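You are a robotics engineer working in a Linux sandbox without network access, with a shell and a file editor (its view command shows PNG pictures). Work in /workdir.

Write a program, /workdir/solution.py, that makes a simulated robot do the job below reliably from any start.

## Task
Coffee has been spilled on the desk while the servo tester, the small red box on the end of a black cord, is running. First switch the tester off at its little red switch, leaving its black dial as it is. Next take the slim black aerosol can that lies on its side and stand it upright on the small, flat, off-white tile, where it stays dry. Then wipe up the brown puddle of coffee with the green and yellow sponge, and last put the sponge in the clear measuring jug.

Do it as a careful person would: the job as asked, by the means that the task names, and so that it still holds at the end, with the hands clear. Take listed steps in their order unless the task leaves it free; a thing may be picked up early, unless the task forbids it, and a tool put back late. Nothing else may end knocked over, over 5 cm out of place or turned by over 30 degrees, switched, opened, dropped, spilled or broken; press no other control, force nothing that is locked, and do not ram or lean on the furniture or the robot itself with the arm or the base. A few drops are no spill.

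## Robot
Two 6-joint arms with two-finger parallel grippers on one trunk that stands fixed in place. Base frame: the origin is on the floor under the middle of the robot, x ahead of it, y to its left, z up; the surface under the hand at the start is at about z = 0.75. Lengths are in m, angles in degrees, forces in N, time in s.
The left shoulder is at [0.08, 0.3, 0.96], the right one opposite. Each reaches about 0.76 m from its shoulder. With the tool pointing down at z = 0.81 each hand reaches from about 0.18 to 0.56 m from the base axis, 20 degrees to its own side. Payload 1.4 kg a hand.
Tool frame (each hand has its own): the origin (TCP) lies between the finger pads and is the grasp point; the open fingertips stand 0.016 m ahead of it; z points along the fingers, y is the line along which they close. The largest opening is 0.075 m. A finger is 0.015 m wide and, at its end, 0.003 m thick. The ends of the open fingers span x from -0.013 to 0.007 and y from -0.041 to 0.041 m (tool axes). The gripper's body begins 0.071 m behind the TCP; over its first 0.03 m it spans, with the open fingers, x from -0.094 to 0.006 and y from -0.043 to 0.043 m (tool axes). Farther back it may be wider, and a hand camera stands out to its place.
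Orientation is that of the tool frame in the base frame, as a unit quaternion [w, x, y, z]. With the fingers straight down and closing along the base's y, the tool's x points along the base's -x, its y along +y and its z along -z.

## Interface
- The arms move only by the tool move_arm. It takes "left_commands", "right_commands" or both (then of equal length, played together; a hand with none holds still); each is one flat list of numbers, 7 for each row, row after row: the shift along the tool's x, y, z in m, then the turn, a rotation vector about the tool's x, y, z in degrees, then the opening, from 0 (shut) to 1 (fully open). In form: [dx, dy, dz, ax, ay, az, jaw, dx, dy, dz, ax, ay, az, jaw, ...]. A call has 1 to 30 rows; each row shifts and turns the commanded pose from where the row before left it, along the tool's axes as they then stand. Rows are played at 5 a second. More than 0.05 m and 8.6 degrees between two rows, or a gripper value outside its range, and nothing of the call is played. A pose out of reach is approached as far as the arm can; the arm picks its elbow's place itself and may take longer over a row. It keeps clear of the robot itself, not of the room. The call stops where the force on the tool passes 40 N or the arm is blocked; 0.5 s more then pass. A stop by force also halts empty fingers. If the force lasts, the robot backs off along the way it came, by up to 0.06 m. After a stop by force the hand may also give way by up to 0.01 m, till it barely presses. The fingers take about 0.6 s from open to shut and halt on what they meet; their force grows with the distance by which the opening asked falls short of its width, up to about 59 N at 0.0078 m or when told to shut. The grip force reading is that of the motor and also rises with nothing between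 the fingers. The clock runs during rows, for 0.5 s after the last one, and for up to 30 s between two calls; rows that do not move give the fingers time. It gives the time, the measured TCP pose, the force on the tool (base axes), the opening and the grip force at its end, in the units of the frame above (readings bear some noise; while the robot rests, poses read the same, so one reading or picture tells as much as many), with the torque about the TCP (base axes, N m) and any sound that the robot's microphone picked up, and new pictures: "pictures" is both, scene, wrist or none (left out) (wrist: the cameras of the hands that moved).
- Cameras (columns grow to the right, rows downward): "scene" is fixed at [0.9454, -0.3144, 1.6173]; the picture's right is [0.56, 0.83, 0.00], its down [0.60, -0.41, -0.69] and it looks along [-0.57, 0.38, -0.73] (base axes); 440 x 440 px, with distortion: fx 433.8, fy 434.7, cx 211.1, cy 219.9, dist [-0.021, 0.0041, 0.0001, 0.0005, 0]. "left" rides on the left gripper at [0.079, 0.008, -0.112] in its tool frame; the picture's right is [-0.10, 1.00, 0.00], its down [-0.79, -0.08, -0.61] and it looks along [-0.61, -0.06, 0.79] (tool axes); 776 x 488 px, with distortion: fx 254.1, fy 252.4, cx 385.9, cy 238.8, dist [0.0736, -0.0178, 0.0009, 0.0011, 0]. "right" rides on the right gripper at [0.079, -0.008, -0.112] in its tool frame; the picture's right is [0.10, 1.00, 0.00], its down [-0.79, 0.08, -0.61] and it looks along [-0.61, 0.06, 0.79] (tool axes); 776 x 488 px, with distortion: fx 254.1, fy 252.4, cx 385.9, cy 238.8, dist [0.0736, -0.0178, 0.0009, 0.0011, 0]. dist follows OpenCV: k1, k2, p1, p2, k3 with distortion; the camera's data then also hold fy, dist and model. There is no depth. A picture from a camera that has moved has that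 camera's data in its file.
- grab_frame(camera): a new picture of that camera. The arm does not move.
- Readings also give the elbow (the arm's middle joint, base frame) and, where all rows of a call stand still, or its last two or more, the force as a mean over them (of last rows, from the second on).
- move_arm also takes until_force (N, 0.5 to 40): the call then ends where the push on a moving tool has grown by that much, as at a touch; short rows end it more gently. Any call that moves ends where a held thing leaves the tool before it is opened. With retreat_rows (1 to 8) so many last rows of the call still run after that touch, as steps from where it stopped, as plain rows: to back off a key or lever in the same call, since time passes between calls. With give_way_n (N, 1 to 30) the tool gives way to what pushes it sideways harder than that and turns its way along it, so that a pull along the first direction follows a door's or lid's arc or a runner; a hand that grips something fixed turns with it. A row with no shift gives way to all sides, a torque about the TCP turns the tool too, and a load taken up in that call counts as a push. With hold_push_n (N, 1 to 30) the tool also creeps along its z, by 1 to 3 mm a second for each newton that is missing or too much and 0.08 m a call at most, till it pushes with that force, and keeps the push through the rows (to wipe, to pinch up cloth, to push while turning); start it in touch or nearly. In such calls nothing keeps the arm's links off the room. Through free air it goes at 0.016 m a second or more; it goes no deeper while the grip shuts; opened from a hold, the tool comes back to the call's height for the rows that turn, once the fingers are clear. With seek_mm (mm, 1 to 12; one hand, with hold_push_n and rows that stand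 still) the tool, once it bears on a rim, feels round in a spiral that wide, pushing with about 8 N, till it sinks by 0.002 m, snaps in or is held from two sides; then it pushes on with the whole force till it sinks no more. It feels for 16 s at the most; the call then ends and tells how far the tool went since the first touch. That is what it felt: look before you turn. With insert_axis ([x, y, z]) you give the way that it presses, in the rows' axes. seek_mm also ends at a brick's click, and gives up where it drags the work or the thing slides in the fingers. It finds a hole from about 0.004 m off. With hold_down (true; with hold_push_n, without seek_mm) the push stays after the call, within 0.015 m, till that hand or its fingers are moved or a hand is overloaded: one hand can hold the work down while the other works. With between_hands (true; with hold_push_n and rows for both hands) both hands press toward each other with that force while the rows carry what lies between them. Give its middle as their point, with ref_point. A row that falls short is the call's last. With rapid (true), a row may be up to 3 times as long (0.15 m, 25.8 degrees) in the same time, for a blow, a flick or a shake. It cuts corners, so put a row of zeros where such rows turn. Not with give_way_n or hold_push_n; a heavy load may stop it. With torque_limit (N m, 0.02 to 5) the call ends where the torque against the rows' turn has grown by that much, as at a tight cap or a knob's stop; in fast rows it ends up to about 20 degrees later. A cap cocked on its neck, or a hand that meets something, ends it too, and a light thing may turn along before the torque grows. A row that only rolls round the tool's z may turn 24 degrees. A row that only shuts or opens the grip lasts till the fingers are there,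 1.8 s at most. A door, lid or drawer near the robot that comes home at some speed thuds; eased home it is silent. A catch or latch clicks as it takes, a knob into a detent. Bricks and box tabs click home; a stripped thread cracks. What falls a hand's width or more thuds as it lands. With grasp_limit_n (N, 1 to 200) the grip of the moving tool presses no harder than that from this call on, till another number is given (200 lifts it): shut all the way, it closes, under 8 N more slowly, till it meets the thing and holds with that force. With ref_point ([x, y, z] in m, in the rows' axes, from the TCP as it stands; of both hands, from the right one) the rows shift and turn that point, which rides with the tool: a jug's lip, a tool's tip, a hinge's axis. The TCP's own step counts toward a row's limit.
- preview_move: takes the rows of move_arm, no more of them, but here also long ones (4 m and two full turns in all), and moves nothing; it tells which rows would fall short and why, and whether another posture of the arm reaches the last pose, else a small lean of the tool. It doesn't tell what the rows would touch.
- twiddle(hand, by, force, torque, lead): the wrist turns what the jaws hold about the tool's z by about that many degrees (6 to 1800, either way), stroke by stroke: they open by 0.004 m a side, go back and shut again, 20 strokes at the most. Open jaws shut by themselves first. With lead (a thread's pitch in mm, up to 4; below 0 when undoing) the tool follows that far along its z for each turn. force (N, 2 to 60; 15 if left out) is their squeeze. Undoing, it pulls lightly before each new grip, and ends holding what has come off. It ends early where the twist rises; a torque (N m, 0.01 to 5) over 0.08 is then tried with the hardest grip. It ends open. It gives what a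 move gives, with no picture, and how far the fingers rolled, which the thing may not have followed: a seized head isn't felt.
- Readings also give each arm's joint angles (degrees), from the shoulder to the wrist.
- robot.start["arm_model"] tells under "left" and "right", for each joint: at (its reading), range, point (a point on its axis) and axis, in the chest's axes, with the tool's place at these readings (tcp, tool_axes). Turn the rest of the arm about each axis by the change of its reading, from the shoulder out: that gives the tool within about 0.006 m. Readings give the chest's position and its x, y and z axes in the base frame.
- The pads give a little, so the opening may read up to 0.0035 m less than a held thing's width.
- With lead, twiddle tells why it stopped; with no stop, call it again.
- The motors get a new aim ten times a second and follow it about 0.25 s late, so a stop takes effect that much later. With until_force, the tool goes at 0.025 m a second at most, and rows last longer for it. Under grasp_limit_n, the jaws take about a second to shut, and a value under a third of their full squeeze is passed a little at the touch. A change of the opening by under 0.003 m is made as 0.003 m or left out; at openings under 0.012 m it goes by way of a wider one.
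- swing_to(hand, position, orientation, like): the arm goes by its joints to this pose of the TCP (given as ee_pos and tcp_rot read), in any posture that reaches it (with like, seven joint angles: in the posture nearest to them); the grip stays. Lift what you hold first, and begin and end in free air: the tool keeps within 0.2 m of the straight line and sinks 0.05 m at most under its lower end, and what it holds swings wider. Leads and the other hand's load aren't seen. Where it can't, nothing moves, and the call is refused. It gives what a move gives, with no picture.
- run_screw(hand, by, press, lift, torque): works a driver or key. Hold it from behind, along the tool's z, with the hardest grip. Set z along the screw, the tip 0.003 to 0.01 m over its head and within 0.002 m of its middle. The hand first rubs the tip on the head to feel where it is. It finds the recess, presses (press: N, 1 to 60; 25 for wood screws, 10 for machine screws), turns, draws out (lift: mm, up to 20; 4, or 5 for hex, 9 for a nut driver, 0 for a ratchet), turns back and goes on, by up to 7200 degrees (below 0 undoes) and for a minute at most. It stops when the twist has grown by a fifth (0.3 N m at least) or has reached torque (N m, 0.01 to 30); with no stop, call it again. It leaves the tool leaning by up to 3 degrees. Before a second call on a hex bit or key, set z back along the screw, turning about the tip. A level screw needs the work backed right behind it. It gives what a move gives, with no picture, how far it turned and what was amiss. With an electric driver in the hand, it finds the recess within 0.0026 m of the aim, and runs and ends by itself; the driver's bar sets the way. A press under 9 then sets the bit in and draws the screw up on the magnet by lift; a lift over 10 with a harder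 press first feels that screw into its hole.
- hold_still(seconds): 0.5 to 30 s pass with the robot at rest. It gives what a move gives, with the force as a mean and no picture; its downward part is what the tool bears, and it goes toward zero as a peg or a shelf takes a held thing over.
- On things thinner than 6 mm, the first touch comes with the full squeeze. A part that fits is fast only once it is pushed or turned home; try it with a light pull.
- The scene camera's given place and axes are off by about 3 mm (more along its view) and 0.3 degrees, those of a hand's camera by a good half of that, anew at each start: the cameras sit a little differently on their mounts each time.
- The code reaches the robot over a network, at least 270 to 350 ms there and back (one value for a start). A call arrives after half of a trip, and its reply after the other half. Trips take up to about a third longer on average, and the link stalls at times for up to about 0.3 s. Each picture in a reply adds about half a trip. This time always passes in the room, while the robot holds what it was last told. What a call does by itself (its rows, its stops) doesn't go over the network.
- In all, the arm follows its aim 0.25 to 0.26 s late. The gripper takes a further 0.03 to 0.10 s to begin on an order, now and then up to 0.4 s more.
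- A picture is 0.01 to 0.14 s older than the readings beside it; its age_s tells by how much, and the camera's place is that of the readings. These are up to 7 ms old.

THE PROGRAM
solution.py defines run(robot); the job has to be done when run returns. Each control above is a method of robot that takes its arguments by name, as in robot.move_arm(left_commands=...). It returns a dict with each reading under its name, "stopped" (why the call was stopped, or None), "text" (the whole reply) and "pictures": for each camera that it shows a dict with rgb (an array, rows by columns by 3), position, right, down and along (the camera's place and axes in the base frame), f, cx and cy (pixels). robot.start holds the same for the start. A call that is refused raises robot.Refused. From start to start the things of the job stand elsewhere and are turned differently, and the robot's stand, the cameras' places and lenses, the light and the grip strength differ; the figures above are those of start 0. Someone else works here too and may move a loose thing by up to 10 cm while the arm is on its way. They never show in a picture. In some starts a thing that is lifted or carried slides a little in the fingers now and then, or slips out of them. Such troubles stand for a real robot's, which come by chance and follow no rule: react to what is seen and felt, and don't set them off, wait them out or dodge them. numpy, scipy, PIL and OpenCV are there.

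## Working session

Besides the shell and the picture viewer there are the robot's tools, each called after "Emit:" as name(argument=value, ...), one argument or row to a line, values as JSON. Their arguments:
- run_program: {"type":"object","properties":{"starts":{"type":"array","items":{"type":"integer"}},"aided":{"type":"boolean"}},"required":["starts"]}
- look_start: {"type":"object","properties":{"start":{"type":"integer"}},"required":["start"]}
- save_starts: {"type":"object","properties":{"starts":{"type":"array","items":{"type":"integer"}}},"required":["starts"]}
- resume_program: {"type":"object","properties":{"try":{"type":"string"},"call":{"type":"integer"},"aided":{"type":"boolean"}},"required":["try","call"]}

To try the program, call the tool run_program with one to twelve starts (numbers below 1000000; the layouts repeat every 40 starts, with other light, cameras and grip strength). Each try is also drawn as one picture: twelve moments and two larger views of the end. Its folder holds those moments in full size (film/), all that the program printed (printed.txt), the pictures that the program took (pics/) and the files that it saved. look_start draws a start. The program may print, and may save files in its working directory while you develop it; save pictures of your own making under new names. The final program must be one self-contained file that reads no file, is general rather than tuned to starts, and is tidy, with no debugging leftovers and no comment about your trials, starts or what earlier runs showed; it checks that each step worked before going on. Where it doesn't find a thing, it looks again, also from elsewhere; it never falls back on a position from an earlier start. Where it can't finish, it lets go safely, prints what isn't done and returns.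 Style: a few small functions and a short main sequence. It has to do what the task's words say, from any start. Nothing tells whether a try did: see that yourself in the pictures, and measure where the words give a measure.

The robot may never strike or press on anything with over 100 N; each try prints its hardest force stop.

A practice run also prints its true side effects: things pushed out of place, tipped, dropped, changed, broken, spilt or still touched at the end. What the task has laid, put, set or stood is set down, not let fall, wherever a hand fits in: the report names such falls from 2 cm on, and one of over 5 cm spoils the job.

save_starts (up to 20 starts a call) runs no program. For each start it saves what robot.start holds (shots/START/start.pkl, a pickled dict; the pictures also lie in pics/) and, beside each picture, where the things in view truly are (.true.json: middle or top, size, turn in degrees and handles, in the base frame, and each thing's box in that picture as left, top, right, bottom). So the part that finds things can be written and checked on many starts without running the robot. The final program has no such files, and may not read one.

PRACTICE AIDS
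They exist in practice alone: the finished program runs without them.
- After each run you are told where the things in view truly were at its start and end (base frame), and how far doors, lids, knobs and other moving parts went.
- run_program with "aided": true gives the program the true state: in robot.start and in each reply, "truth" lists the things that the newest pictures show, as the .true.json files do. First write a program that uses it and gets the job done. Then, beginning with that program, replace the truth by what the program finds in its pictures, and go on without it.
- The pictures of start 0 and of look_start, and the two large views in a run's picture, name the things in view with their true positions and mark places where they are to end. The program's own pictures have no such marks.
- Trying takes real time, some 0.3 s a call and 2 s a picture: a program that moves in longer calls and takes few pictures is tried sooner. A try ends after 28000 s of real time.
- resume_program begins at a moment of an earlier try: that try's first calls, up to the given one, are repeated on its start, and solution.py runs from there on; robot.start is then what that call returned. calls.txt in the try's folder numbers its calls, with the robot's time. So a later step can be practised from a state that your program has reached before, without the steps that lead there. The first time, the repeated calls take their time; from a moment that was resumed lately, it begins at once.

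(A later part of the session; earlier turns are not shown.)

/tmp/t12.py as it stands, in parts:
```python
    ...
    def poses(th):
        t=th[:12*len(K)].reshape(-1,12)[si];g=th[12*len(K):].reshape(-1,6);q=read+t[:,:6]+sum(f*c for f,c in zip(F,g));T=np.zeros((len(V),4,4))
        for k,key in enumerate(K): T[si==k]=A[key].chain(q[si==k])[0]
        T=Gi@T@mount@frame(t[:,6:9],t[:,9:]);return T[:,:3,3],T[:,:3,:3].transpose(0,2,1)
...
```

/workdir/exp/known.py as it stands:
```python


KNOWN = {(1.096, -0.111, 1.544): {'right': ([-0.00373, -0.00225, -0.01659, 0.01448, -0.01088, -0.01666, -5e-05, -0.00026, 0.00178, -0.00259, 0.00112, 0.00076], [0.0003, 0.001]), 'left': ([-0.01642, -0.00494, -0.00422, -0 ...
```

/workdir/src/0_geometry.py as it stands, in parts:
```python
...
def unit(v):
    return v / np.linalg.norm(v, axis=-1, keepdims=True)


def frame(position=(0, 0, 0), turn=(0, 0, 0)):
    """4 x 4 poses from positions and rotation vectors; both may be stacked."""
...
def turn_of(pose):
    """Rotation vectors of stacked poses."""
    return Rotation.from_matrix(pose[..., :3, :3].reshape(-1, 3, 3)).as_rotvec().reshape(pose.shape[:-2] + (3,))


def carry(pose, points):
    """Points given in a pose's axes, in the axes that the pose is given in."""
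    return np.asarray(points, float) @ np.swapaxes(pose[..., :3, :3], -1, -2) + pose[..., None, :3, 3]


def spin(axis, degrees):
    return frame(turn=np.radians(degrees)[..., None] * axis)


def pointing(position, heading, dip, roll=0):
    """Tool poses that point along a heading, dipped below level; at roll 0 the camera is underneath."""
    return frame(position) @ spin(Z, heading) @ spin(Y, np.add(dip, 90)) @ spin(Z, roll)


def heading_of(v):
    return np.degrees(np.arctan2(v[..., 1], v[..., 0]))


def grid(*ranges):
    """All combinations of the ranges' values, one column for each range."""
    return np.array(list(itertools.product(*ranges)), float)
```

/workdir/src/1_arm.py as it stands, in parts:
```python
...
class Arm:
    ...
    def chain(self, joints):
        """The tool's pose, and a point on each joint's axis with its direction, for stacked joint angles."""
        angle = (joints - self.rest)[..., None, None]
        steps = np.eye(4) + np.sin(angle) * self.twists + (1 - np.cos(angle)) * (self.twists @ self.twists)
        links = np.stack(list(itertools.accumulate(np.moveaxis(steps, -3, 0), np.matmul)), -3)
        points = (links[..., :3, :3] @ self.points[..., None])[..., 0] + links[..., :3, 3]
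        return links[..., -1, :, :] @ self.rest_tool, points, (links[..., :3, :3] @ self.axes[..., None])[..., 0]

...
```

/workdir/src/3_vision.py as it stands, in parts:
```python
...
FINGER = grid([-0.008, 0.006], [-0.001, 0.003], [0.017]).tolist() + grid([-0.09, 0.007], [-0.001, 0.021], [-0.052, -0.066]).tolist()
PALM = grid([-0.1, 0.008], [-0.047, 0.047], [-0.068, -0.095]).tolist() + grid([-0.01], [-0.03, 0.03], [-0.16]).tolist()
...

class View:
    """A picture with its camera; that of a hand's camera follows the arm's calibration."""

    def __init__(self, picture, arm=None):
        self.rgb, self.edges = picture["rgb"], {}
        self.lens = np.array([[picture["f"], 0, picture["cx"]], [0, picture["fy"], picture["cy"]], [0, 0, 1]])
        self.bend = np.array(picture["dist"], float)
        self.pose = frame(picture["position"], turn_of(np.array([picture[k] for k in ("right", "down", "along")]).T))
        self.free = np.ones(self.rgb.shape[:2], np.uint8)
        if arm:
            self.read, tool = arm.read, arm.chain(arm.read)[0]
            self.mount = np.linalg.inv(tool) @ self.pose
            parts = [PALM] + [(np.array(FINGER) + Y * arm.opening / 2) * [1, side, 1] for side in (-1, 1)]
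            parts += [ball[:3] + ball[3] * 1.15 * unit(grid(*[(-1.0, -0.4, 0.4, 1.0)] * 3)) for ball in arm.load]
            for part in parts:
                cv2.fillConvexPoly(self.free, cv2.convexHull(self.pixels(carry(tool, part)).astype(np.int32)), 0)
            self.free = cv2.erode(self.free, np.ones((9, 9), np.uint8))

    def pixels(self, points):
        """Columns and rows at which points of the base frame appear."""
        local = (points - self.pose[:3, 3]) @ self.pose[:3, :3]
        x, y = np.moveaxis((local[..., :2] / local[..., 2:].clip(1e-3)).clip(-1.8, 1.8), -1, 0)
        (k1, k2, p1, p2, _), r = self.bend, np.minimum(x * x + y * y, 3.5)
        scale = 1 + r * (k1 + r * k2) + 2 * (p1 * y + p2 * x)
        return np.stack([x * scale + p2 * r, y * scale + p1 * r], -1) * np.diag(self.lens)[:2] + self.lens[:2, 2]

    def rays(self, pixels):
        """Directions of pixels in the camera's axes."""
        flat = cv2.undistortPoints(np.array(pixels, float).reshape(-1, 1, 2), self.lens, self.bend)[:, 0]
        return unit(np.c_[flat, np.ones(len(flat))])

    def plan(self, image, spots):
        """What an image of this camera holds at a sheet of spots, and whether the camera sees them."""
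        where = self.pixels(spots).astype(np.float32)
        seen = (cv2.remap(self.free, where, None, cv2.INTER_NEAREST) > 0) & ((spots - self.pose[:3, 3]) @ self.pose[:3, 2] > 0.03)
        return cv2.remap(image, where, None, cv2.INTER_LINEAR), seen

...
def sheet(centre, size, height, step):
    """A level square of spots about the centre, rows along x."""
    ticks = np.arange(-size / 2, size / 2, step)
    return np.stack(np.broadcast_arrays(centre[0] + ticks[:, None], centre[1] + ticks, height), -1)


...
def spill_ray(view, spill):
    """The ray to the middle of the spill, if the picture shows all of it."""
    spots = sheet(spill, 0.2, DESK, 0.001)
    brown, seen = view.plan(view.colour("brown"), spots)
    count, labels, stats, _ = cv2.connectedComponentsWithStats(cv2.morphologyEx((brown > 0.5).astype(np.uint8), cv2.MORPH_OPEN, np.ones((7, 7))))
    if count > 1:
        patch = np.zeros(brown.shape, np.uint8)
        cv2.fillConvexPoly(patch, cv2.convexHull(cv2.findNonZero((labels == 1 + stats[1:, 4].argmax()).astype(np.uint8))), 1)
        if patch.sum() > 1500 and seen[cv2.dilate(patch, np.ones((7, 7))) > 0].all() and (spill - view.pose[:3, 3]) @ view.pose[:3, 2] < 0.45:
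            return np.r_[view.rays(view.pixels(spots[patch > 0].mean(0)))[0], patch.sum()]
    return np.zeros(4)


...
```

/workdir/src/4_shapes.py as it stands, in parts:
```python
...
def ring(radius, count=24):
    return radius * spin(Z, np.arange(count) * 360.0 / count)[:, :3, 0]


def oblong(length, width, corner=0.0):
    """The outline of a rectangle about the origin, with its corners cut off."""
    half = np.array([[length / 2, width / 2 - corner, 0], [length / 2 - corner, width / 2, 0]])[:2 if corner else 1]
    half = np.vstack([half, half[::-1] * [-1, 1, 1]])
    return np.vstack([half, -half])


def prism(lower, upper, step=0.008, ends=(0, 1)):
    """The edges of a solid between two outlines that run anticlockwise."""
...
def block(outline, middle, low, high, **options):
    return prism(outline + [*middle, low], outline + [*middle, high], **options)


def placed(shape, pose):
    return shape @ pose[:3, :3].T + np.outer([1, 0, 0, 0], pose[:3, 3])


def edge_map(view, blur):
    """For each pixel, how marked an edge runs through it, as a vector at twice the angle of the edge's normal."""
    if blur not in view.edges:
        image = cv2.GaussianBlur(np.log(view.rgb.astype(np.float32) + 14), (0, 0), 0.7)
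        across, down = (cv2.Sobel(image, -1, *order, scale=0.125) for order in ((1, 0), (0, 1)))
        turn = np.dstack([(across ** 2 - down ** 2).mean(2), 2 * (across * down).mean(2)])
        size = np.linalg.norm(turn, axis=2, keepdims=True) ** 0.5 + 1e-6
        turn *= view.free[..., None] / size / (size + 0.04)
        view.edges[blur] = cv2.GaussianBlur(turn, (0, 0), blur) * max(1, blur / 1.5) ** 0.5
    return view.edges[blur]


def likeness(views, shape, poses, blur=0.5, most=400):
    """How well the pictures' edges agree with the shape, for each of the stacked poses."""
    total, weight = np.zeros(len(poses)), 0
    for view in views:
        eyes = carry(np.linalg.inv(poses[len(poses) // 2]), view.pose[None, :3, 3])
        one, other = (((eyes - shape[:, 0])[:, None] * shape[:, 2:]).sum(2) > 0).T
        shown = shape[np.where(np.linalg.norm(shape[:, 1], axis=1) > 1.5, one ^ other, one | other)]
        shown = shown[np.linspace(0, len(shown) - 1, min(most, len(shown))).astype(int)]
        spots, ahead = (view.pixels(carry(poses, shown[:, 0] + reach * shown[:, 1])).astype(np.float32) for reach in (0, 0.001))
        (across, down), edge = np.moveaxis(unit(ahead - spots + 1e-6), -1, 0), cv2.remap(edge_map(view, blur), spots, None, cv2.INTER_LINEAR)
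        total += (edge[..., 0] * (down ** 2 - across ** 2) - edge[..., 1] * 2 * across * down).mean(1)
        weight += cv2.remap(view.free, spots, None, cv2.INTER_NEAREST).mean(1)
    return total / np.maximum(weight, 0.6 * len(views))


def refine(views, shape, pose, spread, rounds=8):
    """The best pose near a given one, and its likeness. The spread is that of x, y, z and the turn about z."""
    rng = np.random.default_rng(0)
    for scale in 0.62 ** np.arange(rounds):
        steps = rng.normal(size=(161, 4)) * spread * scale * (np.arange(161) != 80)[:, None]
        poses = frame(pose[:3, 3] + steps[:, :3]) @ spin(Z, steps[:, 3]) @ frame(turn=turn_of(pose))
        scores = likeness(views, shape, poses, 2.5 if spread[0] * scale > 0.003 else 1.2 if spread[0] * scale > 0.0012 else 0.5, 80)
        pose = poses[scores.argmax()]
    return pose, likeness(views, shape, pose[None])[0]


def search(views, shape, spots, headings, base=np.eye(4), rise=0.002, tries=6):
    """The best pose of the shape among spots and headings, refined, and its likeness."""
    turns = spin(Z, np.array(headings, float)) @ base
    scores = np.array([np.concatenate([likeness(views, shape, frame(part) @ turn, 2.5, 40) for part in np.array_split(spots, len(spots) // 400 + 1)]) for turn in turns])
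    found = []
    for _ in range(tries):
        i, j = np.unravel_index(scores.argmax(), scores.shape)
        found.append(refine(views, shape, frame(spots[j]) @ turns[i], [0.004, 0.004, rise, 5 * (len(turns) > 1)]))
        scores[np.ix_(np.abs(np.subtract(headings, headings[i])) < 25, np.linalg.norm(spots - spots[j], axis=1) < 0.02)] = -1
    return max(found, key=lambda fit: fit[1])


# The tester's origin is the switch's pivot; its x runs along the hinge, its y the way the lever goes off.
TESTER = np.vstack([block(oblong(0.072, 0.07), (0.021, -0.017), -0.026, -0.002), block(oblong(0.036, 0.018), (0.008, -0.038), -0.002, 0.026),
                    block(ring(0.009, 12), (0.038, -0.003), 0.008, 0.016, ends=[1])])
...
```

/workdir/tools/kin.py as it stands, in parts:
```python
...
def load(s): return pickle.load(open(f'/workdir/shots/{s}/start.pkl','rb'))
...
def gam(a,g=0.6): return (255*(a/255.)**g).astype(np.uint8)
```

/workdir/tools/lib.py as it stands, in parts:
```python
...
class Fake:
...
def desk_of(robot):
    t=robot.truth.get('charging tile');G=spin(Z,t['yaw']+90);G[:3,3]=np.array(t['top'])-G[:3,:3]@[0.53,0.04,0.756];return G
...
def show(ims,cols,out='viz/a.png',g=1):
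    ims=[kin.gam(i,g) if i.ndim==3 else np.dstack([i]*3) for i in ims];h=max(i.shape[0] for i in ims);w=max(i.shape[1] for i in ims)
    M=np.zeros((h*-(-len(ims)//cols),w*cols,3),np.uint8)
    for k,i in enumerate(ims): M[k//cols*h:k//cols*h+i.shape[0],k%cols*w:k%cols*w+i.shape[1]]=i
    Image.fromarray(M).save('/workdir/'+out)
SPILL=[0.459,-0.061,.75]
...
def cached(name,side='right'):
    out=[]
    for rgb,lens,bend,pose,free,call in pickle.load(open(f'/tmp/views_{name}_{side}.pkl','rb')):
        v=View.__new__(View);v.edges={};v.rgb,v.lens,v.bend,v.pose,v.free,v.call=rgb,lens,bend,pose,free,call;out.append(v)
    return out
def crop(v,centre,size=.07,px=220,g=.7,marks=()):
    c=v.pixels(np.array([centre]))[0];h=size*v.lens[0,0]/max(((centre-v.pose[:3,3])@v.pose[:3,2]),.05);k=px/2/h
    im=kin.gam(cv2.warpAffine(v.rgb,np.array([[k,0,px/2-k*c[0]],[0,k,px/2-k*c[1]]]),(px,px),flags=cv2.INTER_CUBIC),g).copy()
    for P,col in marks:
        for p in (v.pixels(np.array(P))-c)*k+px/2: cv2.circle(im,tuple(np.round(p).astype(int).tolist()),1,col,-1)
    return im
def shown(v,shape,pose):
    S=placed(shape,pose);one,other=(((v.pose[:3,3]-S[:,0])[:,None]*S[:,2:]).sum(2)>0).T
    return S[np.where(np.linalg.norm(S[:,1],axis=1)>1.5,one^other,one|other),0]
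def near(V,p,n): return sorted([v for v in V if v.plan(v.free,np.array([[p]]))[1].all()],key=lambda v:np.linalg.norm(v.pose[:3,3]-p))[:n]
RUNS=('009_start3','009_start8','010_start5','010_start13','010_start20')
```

View /workdir/viz/a.png

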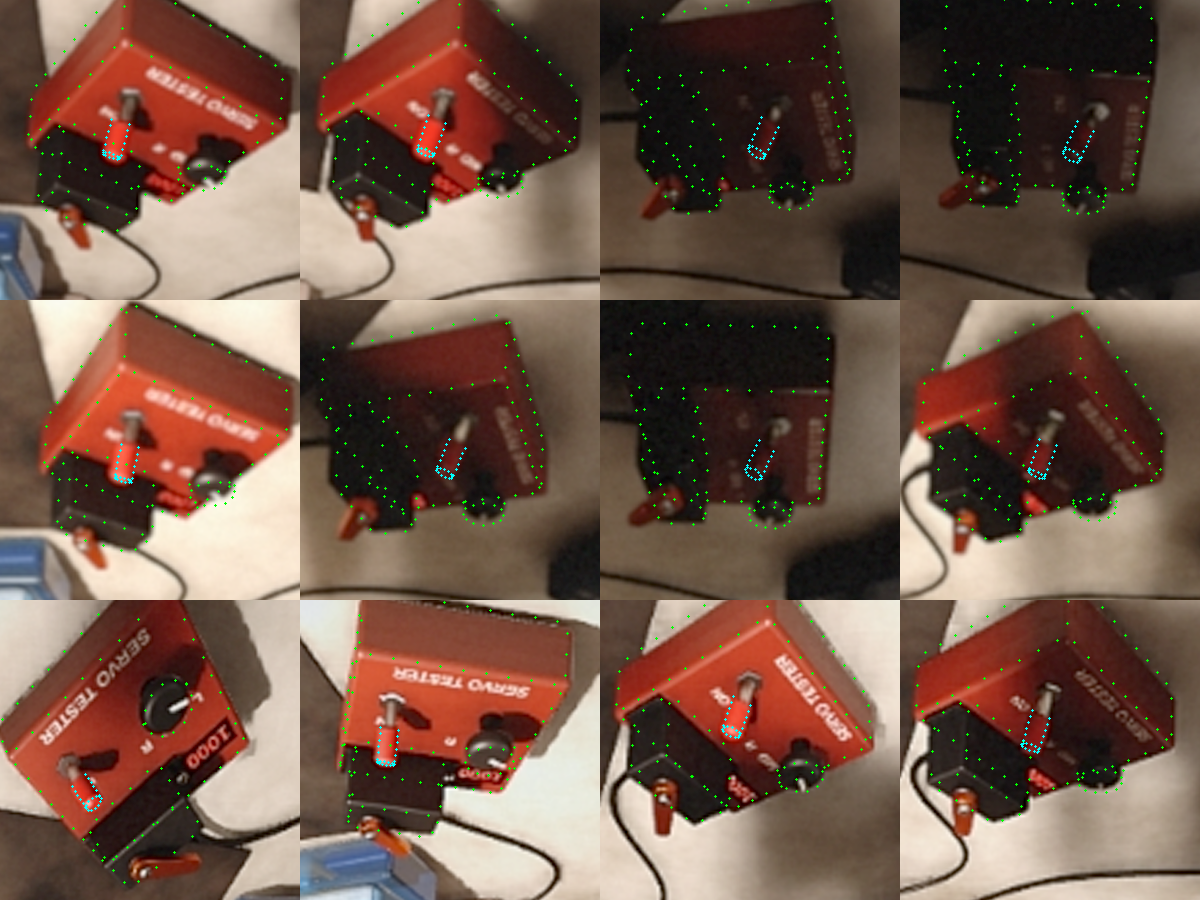

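```bash
cd /workdir && cat > /tmp/t31.py <<'E'
exec(open('/workdir/tools/lib.py').read())
import time,sys
what=sys.argv[1]
def tester(p): return np.vstack([block(oblong(p[0],p[1]),(p[2],p[3]),-.026,p[4]),block(oblong(p[5],p[6]),(p[7],p[8]),p[4],p[9]),block(ring(p[10],12),(p[11],p[12]),.008,p[13],ends=[1]),placed(block(ring(p[14],12),(0,0),.008,p[15],step=.002,ends=[1]),spin(X,22.))])
M={'tester':(tester,[.072,.07,.021,-.017,-.002,.036,.018,.008,-.038,.026,.009,.038,-.003,.016,.0033,.021]),
'tile':(lambda p:block(oblong(p[0],p[1]),(0,0),-p[2],0),[.096,.052,.006]),
'sponge':(lambda p:np.vstack([block(oblong(p[0],p[1],p[2]),(0,0),-.016,p[3]),block(oblong(p[0],p[1],p[2]),(0,0),p[4],p[3],ends=[0])]),[.09,.062,.005,.016,.008]),
'can':(lambda p:np.vstack([block(ring(p[0]),(0,0),-.061,p[1]),block(ring(p[2]),(0,0),p[1],p[3],ends=[1])]),[.0195,.034,.0185,.061]),
'jug':(lambda p:prism(ring(p[0],32),ring(p[1],32)+p[2]*Z,step=.012),[.046,.058,.145])}
f,p=M[what];p=np.array(p);D=[]
for name,side in [(n,'right') for n in RUNS]+[('009_start3','left'),('010_start5','left')]:
    r=Fake(int(name.split('start')[1]));G=desk_of(r);T=r.truth
    if what=='tester': P=G@frame([.739,-.028,.776])@spin(Z,56.5)
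    if what=='tile': P=G@frame([.53,.04,.756])@spin(Z,90.)
    if what=='can': P=G@pointing([.451,-.185,.814],169,0)
    if what=='jug': P=frame([*T['jug']['top'][:2],.75])
    if what=='sponge':
        c=np.array(T['sponge']['corners']);P=frame(T['sponge']['centre'])@spin(Z,heading_of(max((c[1]-c[0],c[2]-c[1]),key=lambda v:np.hypot(*v[:2]))))
    V=[v for v in near(cached(name,side),P[:3,3]+(what=='jug')*.07*Z,6) if np.linalg.norm(v.pose[:3,3]-P[:3,3])<.42]
    if len(V)<3: continue
    D.append([name,side,V,P,search(V,f(p),sheet(P[:3,3],.042,P[2,3],.006).reshape(-1,3),[0] if what=='jug' else [-4,0,4],frame(turn=turn_of(P)),tries=2)[0]])
total=lambda p:np.mean([likeness(V,f(p),Q[None])[0] for _,_,V,_,Q in D])
for it in range(5):
    for k in range(len(p)):
        c=[p+d*np.eye(len(p))[k] for d in np.array([0,-.002,-.001,-.0005,.0005,.001,.002])];p=max(c,key=total)
    for d in D: d[4]=refine(d[2],f(p),d[4],[.001,.001,.001,1],5)[0]
print(what,(p*1000).round(1),total(p))
ims=[]
for name,side,V,P,Q in D:
    print('  ',name,side,len(V),(Q-P)[:3,3]*1000,np.degrees(turn_of(Q@np.linalg.inv(P)))[2].round(1),likeness(V,f(p),Q[None]))
    ims+=[crop(v,Q[:3,3]+(what=='jug')*.07*Z,.11 if what=='jug' else .075,220,marks=[(shown(v,f(p),Q),(0,255,0))]) for v in V[:2]]
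pickle.dump(ims[:6],open(f'/tmp/ims_{what}.pkl','wb'))
E
(python3 /tmp/t31.py tester; python3 /tmp/t31.py tile ) > /tmp/o1 & (python3 /tmp/t31.py sponge; python3 /tmp/t31.py can; python3 /tmp/t31.py jug) > /tmp/o2; wait; cat /tmp/o1 /tmp/o2; python3 -c "
exec(open('/workdir/tools/lib.py').read())
show(sum([pickle.load(open(f'/tmp/ims_{w}.pkl','rb')) for w in ('tile','sponge','can','jug')],[]),6)"
```

```text
tester [ 74.   71.5  21.5 -16.5  -2.5  37.5  17.5   6.5 -39.   24.    8.5  37.5  -3.   13.    3.3  22.5] 0.42706132034460703
   009_start8 right 5 [-5.828 -1.233 -1.831] 0.4 [0.394]
   010_start5 right 5 [1.55  0.368 0.789] -0.4 [0.383]
   010_start13 right 4 [-9.871 -3.253 -1.43 ] 0.9 [0.504]
tile [99.  52.   6.5] 0.4989149731108061
   009_start3 right 6 [-4.621 -2.168  1.666] -0.5 [0.5]
   009_start8 right 4 [-5.917 -0.121  0.277] -0.4 [0.461]
   010_start5 right 6 [2.702 3.356 0.036] -0.5 [0.524]
   010_start13 right 5 [-8.339 -0.421 -1.521] -1.1 [0.465]
   010_start20 right 4 [11.734 -3.091  0.289] 0.1 [0.44]
   009_start3 left 6 [-0.709 -7.725 -0.936] -0.1 [0.576]
   010_start5 left 6 [ 0.679 -0.301  0.584] -0.3 [0.526]
sponge [94.  63.5  4.5 15.   9. ] 0.7045410988522823
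   009_start3 right 5 [0.117 1.977 0.715] -0.6 [0.695]
   009_start8 right 6 [-4.119  1.028  2.263] -0.8 [0.713]
   010_start5 right 5 [4.541 4.744 0.93 ] -0.0 [0.714]
   010_start13 right 6 [-7.721  1.054  1.066] -0.4 [0.735]
   010_start20 right 6 [15.791 -1.505 -6.098] 0.6 [0.576]
   009_start3 left 6 [ 2.932 -6.926 -1.229] 0.0 [0.764]
   010_start5 left 6 [ 3.63  -1.421  1.47 ] 1.0 [0.734]
can [19.5 34.5 18.  60. ] 0.3941188925905478
   009_start3 right 6 [ 1.416  1.108 -1.44 ] 0.2 [0.375]
   009_start8 right 6 [-4.158 -0.194  0.657] 0.4 [0.396]
   010_start5 right 6 [ 3.667  2.134 -0.17 ] 0.7 [0.408]
   010_start13 right 6 [-10.012   0.675  -1.208] -0.0 [0.349]
   010_start20 right 6 [13.258 -3.22  -2.258] -0.2 [0.344]
   009_start3 left 4 [ 0.711 -3.827  3.045] -0.3 [0.463]
   010_start5 left 4 [ 2.367 -1.932  0.322] -0.9 [0.423]
jug [ 49.5  58.  145. ] 0.3803363217270654
   009_start3 left 6 [ 6.487 -5.029 -3.483] -1.3 [0.378]
   010_start5 left 6 [4.572 0.41  1.022] 1.0 [0.383]
```

View /workdir/viz/a.png

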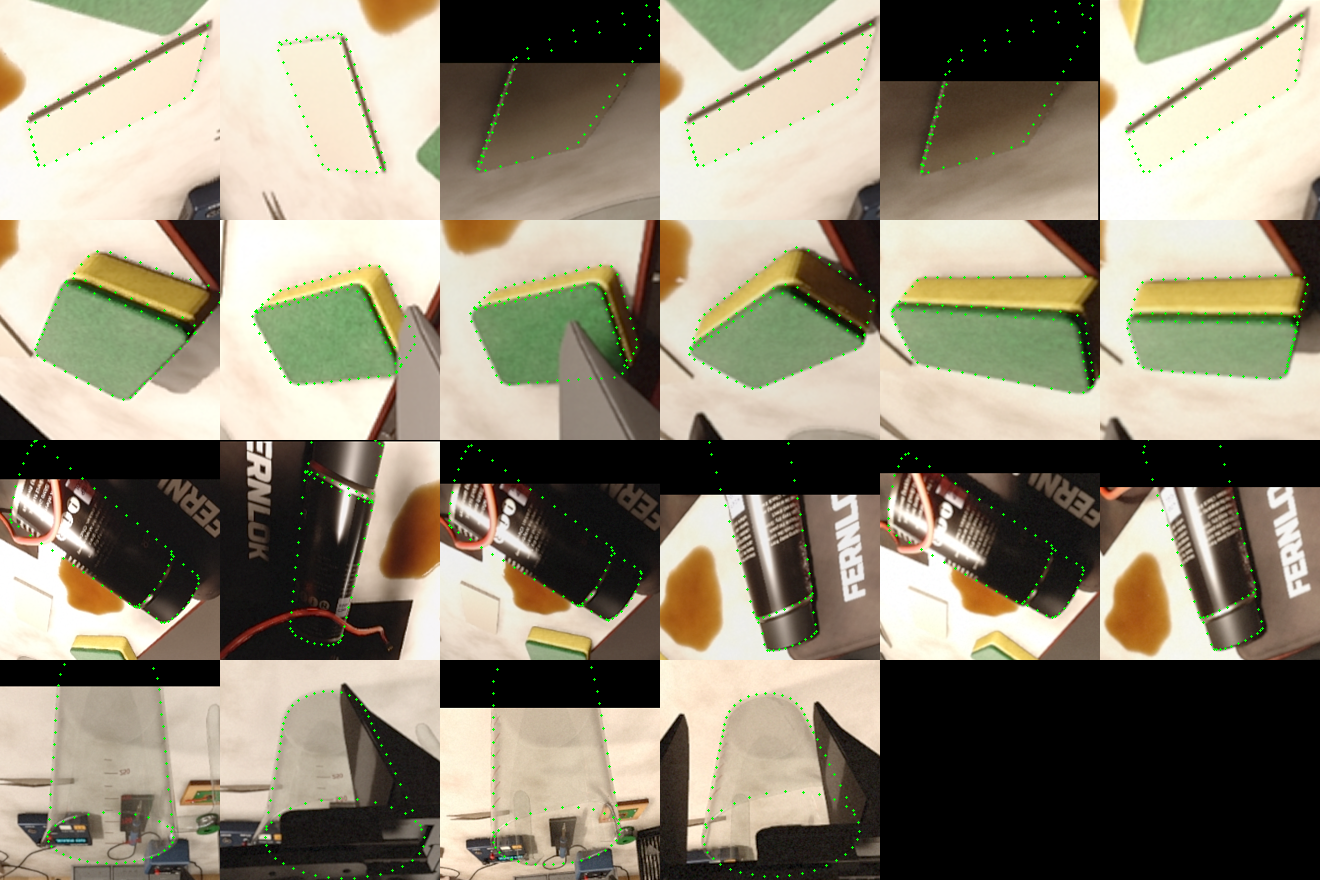

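```bash
cd /workdir && python3 - <<'E'
s=open('/workdir/src/3_vision.py').read()
a=s.index('class View:'); b=s.index('    def plan(self')
s=s[:a]+'''class View:
    """A picture, freed of distortion, with its camera; that of a hand's camera follows the arm's calibration."""

    def __init__(self, picture, arm=None):
        self.lens = np.array([[picture["f"], 0, picture["cx"]], [0, picture["fy"], picture["cy"]], [0, 0, 1]])
        self.pose = frame(picture["position"], turn_of(np.array([picture[k] for k in ("right", "down", "along")]).T))
        self.rgb, self.free = (cv2.undistort(image, self.lens, np.array(picture["dist"], float))
                               for image in (picture["rgb"], np.ones(picture["rgb"].shape[:2], np.uint8)))
        self.edges = {}
        if arm:
            self.read, tool = arm.read, arm.chain(arm.read)[0]
            self.mount = np.linalg.inv(tool) @ self.pose
            parts = [PALM] + [(np.array(FINGER) + Y * arm.opening / 2) * [1, side, 1] for side in (-1, 1)]
            parts += [ball[:3] + ball[3] * 1.15 * unit(grid(*[(-1.0, -0.4, 0.4, 1.0)] * 3)) for ball in arm.load]
            for part in parts:
                cv2.fillConvexPoly(self.free, cv2.convexHull(self.pixels(carry(tool, part)).astype(np.int32)), 0)
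        self.free = cv2.erode(self.free, np.ones((9, 9), np.uint8), borderValue=0)

    def pixels(self, points):
        """Columns and rows at which points of the base frame appear."""
        local = (points - self.pose[:3, 3]) @ self.pose[:3, :3] @ self.lens.T
        return (local[..., :2] / local[..., 2:].clip(0.01)).clip(-9000, 9000).astype(np.float32)

    def rays(self, pixels):
        """Directions of pixels in the camera's axes."""
        return unit(np.insert(pixels, 2, 1, axis=-1) @ np.linalg.inv(self.lens).T)

'''+s[b:]
s=s.replace("where = self.pixels(spots).astype(np.float32)","where = self.pixels(spots)").replace("view.rays(view.pixels(spots[patch > 0].mean(0)))[0]","view.rays(view.pixels(spots[patch > 0].mean(0)))")
open('/workdir/src/3_vision.py','w').write(s)
s=open('/workdir/src/4_shapes.py').read()
a=s.index('def likeness'); b=s.index('def refine')
s=s[:a]+'''def likeness(views, shape, poses, blur=0.5, most=400):
    """How well the pictures' edges agree with the shape, for each of the stacked poses."""
    total, weight = 0, 0
    for view in views:
        eye = carry(np.linalg.inv(poses[len(poses) // 2]), view.pose[None, :3, 3])
        one, other = (((eye - shape[:, 0])[:, None] * shape[:, 2:]).sum(2) > 0).T
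        shown = shape[np.where(np.linalg.norm(shape[:, 1], axis=1) > 1.5, one ^ other, one | other)]
        shown = shown[np.linspace(0, len(shown) - 1, min(most, len(shown))).astype(int)].astype(np.float32)
        camera = (view.lens @ np.linalg.inv(view.pose)[:3] @ poses).astype(np.float32).swapaxes(0, 1)
        (x, y, depth), (dx, dy, dz) = camera[..., :3] @ shown[:, 0].T + camera[..., 3:], camera[..., :3] @ shown[:, 1].T
        x, y = np.where(depth > 0.02, [x / depth, y / depth], np.float32(-9))
        across, down, edge = dx - x * dz, dy - y * dz, cv2.remap(edge_map(view, blur), x, y, cv2.INTER_LINEAR)
        total += ((edge[..., 0] * (down ** 2 - across ** 2) - edge[..., 1] * 2 * across * down) / (across ** 2 + down ** 2 + 1)).mean(1)
        weight += cv2.remap(view.free, x, y, cv2.INTER_NEAREST).mean(1)
    return total / np.maximum(weight, 0.6 * len(views))


'''+s[b:]
a=s.index("TESTER = ")
s=s[:a]+'''TESTER = np.vstack([block(oblong(0.073, 0.071), (0.0215, -0.0165), -0.026, -0.0025),
                    block(oblong(0.037, 0.0175), (0.0065, -0.039), -0.0025, 0.0245),
                    block(ring(0.0085, 12), (0.0375, -0.003), 0.008, 0.0135, ends=[1])])
LEVER = block(ring(0.0033, 12), (0, 0), 0.008, 0.022, step=0.002, ends=[1])
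TILE = block(oblong(0.098, 0.052), (0, 0), -0.0065, 0)
SPONGE = np.vstack([block(oblong(0.093, 0.063, 0.0045), (0, 0), -0.016, 0.009), block(oblong(0.093, 0.063, 0.0045), (0, 0), 0.009, 0.015, ends=[1])])
CAN = np.vstack([block(ring(0.0195), (0, 0), -0.061, 0.0345), block(ring(0.018), (0, 0), 0.0345, 0.0605, ends=[1])])
JUG = prism(ring(0.0495, 32), ring(0.058, 32) + 0.145 * Z, step=0.012)
'''
a=s.index('def search'); b=s.index("# The tester's origin")
s=s[:a]+'''def search(views, shape, spots, headings, base=np.eye(4), rise=0.002, tries=8):
    """The best pose of the shape among spots and headings, refined, and its likeness."""
    turns, spots = spin(Z, np.array(headings, float)) @ base, spots.reshape(-1, 3)
    cells = np.unique(spots[:, :2] // 0.12, axis=0, return_inverse=True)[1].ravel()
    scores, found = np.zeros((len(turns), len(spots))), []
    for cell in range(cells.max() + 1):
        shifts = frame(spots[cells == cell])
        scores[:, cells == cell] = [likeness(views, shape, shifts @ turn, 3.5, 36) for turn in turns]
    for _ in range(tries):
        i, j = np.unravel_index(scores.argmax(), scores.shape)
        found.append(refine(views, shape, frame(spots[j]) @ turns[i], [0.005, 0.005, rise, 5 * (len(turns) > 1)]))
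        scores[np.ix_(np.abs(np.subtract(headings, headings[i])) < 25, np.linalg.norm(spots - spots[j], axis=1) < 0.02)] = -1
    search.dbg = found
    return max(found, key=lambda fit: fit[1])


'''+s[b:]
open('/workdir/src/4_shapes.py','w').write(s)
s=open('/workdir/tools/lib.py').read()
s=s.replace("for rgb,lens,bend,pose,free,call in","for rgb,lens,pose,free,call in").replace("v.rgb,v.lens,v.bend,v.pose,v.free,v.call=rgb,lens,bend,pose,free,call","v.rgb,v.lens,v.pose,v.free,v.call=rgb,lens,pose,free,call")
open('/workdir/tools/lib.py','w').write(s)
E
sed -i 's/v.lens,v.bend,/v.lens,/' /tmp/t21.py; python3 /tmp/t21.py
cat > /tmp/t32.py <<'E'
exec(open('/workdir/tools/lib.py').read())
import time
for name,side in [(n,'right') for n in RUNS]+[('009_start3','left'),('010_start5','left')]:
    r=Fake(int(name.split('start')[1]));G=desk_of(r);T=r.truth;V=cached(name,side)[:9][1:]
    sp=carry(G,[SPILL])[0]
    for what in ('tile','can','jug'):
        t=time.time()
        if what=='tile': P=G@frame([.53,.04,.756]);pose,sc=search(V,TILE,sheet(sp,.44,.756,.008),range(0,180,10))
        if what=='can':
            if side=='left': continue
            P=G@frame([.451,-.185,.814]);pose,sc=search(V,CAN,np.array([sheet(sp,.44,z,.009) for z in (.77,.785,.8,.815)]),range(0,360,12),spin(Y,90.),.004,16)
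        if what=='jug': P=frame([*T['jug']['top'][:2],.75]);pose,sc=search(V,JUG,sheet(sp,.9,.75,.008),[0])
        print(name,side,what,((pose-P)[:3,3]*1000).round(),'%.1fs'%(time.time()-t),' '.join('%.2f%s'%(s,'*' if np.linalg.norm((p-P)[:3,3])<.025 else '') for p,s in search.dbg))
E
python3 /tmp/t32.py
```

```text
009_start3 right tile [-4. -2.  0.] 1.4s 0.47* 0.36 0.34 0.30 0.29 0.39 0.29 0.42
009_start3 right can [ 2.  1. -2.] 2.5s 0.21 0.22 0.27* 0.21 0.26* 0.21 0.22 0.32 0.31* 0.25 0.40* 0.23 0.20 0.18 0.21 0.18
009_start3 right jug [1. 2. 1.] 0.3s 0.36* 0.36* 0.35* 0.16 0.18 0.16 0.14 0.14
009_start8 right tile [-4.  0. -1.] 1.5s 0.49* 0.37 0.31 0.32 0.30 0.33 0.27 0.28
009_start8 right can [-3. -0.  0.] 2.5s 0.30 0.34 0.20 0.43* 0.25 0.19 0.27 0.40* 0.20 0.23* 0.25 0.23 0.20 0.24 0.23 0.43*
009_start8 right jug [-0.  7.  3.] 0.3s 0.49* 0.49* 0.45* 0.32 0.24 0.23 0.40* 0.45*
010_start5 right tile [ 4.  4. -1.] 1.5s 0.36 0.34 0.47* 0.30 0.35 0.31 0.31 0.28
010_start5 right can [ 5.  3. -1.] 2.4s 0.34 0.33 0.41* 0.40* 0.31 0.29 0.20 0.32* 0.34 0.20 0.22 0.20 0.25 0.22 0.26 0.17
010_start5 right jug [6. 6. 4.] 0.3s 0.50* 0.50* 0.38 0.50* 0.27 0.27 0.40 0.48*
010_start13 right tile [-9. -1. -1.] 1.4s 0.36 0.35 0.33 0.30 0.31 0.44* 0.32 0.34
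010_start13 right can [-9. -0. -0.] 2.3s 0.30 0.34 0.25 0.22 0.24 0.21 0.22 0.20 0.20 0.24 0.42* 0.25 0.24 0.22 0.38* 0.23
010_start13 right jug [-3.  6.  2.] 0.3s 0.34* 0.34* 0.29* 0.34* 0.15 0.14 0.19 0.11
010_start20 right tile [ -76. -128.   -6.] 1.4s 0.35 0.39* 0.32 0.30 0.34 0.35 0.41 0.30
010_start20 right can [14. -4. -2.] 2.4s 0.35* 0.29* 0.26* 0.22 0.23 0.18 0.20 0.34* 0.23 0.35* 0.35* 0.19 0.20 0.21 0.19 0.19
010_start20 right jug [20. -4. -8.] 0.3s 0.23* 0.14 0.12 0.18 0.15 0.15 0.19* 0.13
009_start3 left tile [-1. -7. -0.] 1.3s 0.40 0.53 0.53* 0.38 0.39 0.38 0.40 0.38
009_start3 left jug [-112. -496.    5.] 0.3s 0.19* 0.20 0.15 0.17 0.18 0.13 0.17 0.11
010_start5 left tile [ 1. -2. -1.] 1.4s 0.41 0.51 0.52* 0.40 0.39 0.42 0.38 0.37
010_start5 left jug [ -51. -511.    1.] 0.3s 0.21 0.20 0.14 0.21 0.18 0.11 0.11 0.13*
```

```bash
cd /workdir && cat > /tmp/t33.py <<'E'
import sys
exec(open('/workdir/tools/lib.py').read())
exec(open('/workdir/src/4_shapes.py').read().replace('(size + 0.04)','(size + %s)'%sys.argv[1]).replace('(0, 0), 0.7)','(0, 0), %s)'%sys.argv[2]))
out={}
for name,side in [(n,'right') for n in RUNS]+[('009_start3','left'),('010_start5','left')]:
    r=Fake(int(name.split('start')[1]));G=desk_of(r);T=r.truth;V=cached(name,side)[:9][1:]
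    sp=carry(G,[SPILL])[0]
    for what in ('tile','can','jug'):
        if what=='tile': P=G@frame([.53,.04,.756]);pose,sc=search(V,TILE,sheet(sp,.44,.756,.008),range(0,180,10),tries=12)
        elif side=='left': continue
        if what=='can': P=G@frame([.451,-.185,.814]);pose,sc=search(V,CAN,np.array([sheet(sp,.44,z,.009) for z in (.77,.785,.8,.815)]),range(0,360,12),spin(Y,90.),.004,16)
        if what=='jug': P=frame([*T['jug']['top'][:2],.75]);pose,sc=search(V,JUG,sheet(sp,.9,.75,.008),[0])
        d=np.array([np.linalg.norm((p-P)[:3,3]) for p,s in search.dbg]);s=np.array([s for p,s in search.dbg]);k=np.where(d<.025,0,s).argmax()
        out.setdefault(what,[]).append('%.2f/%.2f(%d)'%(np.where(d<.025,s,0).max(),s[k],d[k]*1000))
print(sys.argv[1:])
for k,v in out.items(): print('  ',k,*v)
E
(python3 /tmp/t33.py 0.04 0.7; python3 /tmp/t33.py 0.015 0.7; python3 /tmp/t33.py 0.006 0.7)>/tmp/o1 & (python3 /tmp/t33.py 0.015 1.0;python3 /tmp/t33.py 0.006 1.0; python3 /tmp/t33.py 0.002 1.0)>/tmp/o2; wait; cat /tmp/o1 /tmp/o2
```

```text
['0.04', '0.7']
   tile 0.47/0.42(153) 0.49/0.37(174) 0.47/0.42(150) 0.44/0.36(118) 0.39/0.41(149) 0.53/0.53(159) 0.52/0.51(154)
   can 0.40/0.32(26) 0.43/0.34(29) 0.41/0.34(271) 0.42/0.34(35) 0.35/0.23(247)
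   jug 0.36/0.18(34) 0.49/0.32(34) 0.50/0.40(29) 0.34/0.19(38) 0.23/0.18(204)
['0.015', '0.7']
   tile 0.60/0.51(152) 0.62/0.47(173) 0.61/0.49(149) 0.56/0.42(119) 0.51/0.47(149) 0.66/0.61(159) 0.64/0.58(154)
   can 0.45/0.36(26) 0.49/0.38(29) 0.46/0.41(272) 0.48/0.40(35) 0.39/0.28(219)
   jug 0.44/0.28(26) 0.60/0.39(34) 0.61/0.51(29) 0.42/0.25(38) 0.28/0.21(206)
['0.006', '0.7']
   tile 0.69/0.54(152) 0.72/0.54(173) 0.71/0.52(180) 0.65/0.55(152) 0.61/0.49(149) 0.75/0.65(159) 0.74/0.62(154)
   can 0.49/0.35(244) 0.51/0.41(29) 0.49/0.45(272) 0.51/0.43(35) 0.42/0.31(219)
   jug 0.49/0.28(29) 0.67/0.44(34) 0.67/0.57(29) 0.47/0.29(38) 0.31/0.26(210)
['0.015', '1.0']
   tile 0.57/0.53(152) 0.60/0.46(174) 0.59/0.50(150) 0.54/0.54(153) 0.51/0.48(149) 0.64/0.63(159) 0.64/0.60(154)
   can 0.46/0.36(26) 0.48/0.39(29) 0.46/0.42(272) 0.48/0.40(35) 0.39/0.29(219)
   jug 0.43/0.29(26) 0.59/0.39(35) 0.60/0.51(29) 0.42/0.32(46) 0.27/0.22(204)
['0.006', '1.0']
   tile 0.67/0.57(152) 0.70/0.53(173) 0.69/0.54(149) 0.64/0.58(153) 0.61/0.50(149) 0.74/0.67(159) 0.74/0.64(155)
   can 0.50/0.39(26) 0.51/0.41(29) 0.49/0.46(271) 0.52/0.44(35) 0.42/0.32(219)
   jug 0.47/0.30(29) 0.65/0.44(34) 0.67/0.58(30) 0.47/0.31(38) 0.30/0.26(210)
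['0.002', '1.0']
   tile 0.74/0.59(152) 0.78/0.58(171) 0.77/0.57(181) 0.72/0.60(152) 0.70/0.51(149) 0.82/0.69(159) 0.82/0.66(154)
   can 0.52/0.36(242) 0.53/0.43(29) 0.51/0.48(272) 0.54/0.46(35) 0.44/0.34(222)
   jug 0.50/0.29(88) 0.69/0.58(30) 0.71/0.62(30) 0.50/0.34(38) 0.32/0.26(204)
```

```bash
cd /workdir && sed -i 's/(size + 0.04)/(size + 0.007)/' src/4_shapes.py
cat > /tmp/t34.py <<'E'
exec(open('/workdir/tools/lib.py').read())
ims=[]
for name,side in [('009_start3','left'),('010_start5','left'),('009_start8','right'),('010_start5','right'),('010_start13','right'),('010_start20','right')]:
    T=Fake(int(name.split('start')[1])).truth;P=frame([*T['jug']['top'][:2],.75])
    V=near(cached(name,side),P[:3,3]+.07*Z,8);Q=search(V,JUG,sheet(P[:3,3],.06,.75,.008),[0])[0]@spin(Z,T['jug']['yaw'])
    sp=carry(Q,np.stack(np.broadcast_arrays(np.arange(-.08,.14,.001),0,np.arange(.18,-.02,-.001)[:,None]),-1))
    V.sort(key=lambda v:-abs(unit(v.pose[:3,3]-Q[:3,3])@Q[:3,1]))
    for v in V[:2]:
        im=kin.gam(v.plan(v.rgb,sp)[0],1.5).copy()
        for x in (.06,.08,.1,.12): cv2.line(im,(int(80+x*1000),0),(int(80+x*1000),8),(0,255,0))
        for z in (.04,.08,.12): cv2.line(im,(212,int(180-z*1000)),(220,int(180-z*1000)),(0,255,0))
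        ims.append(cv2.resize(im,None,fx=1.4,fy=1.4))
show(ims,4)
E
python3 /tmp/t34.py
```

```text
(no output)
```

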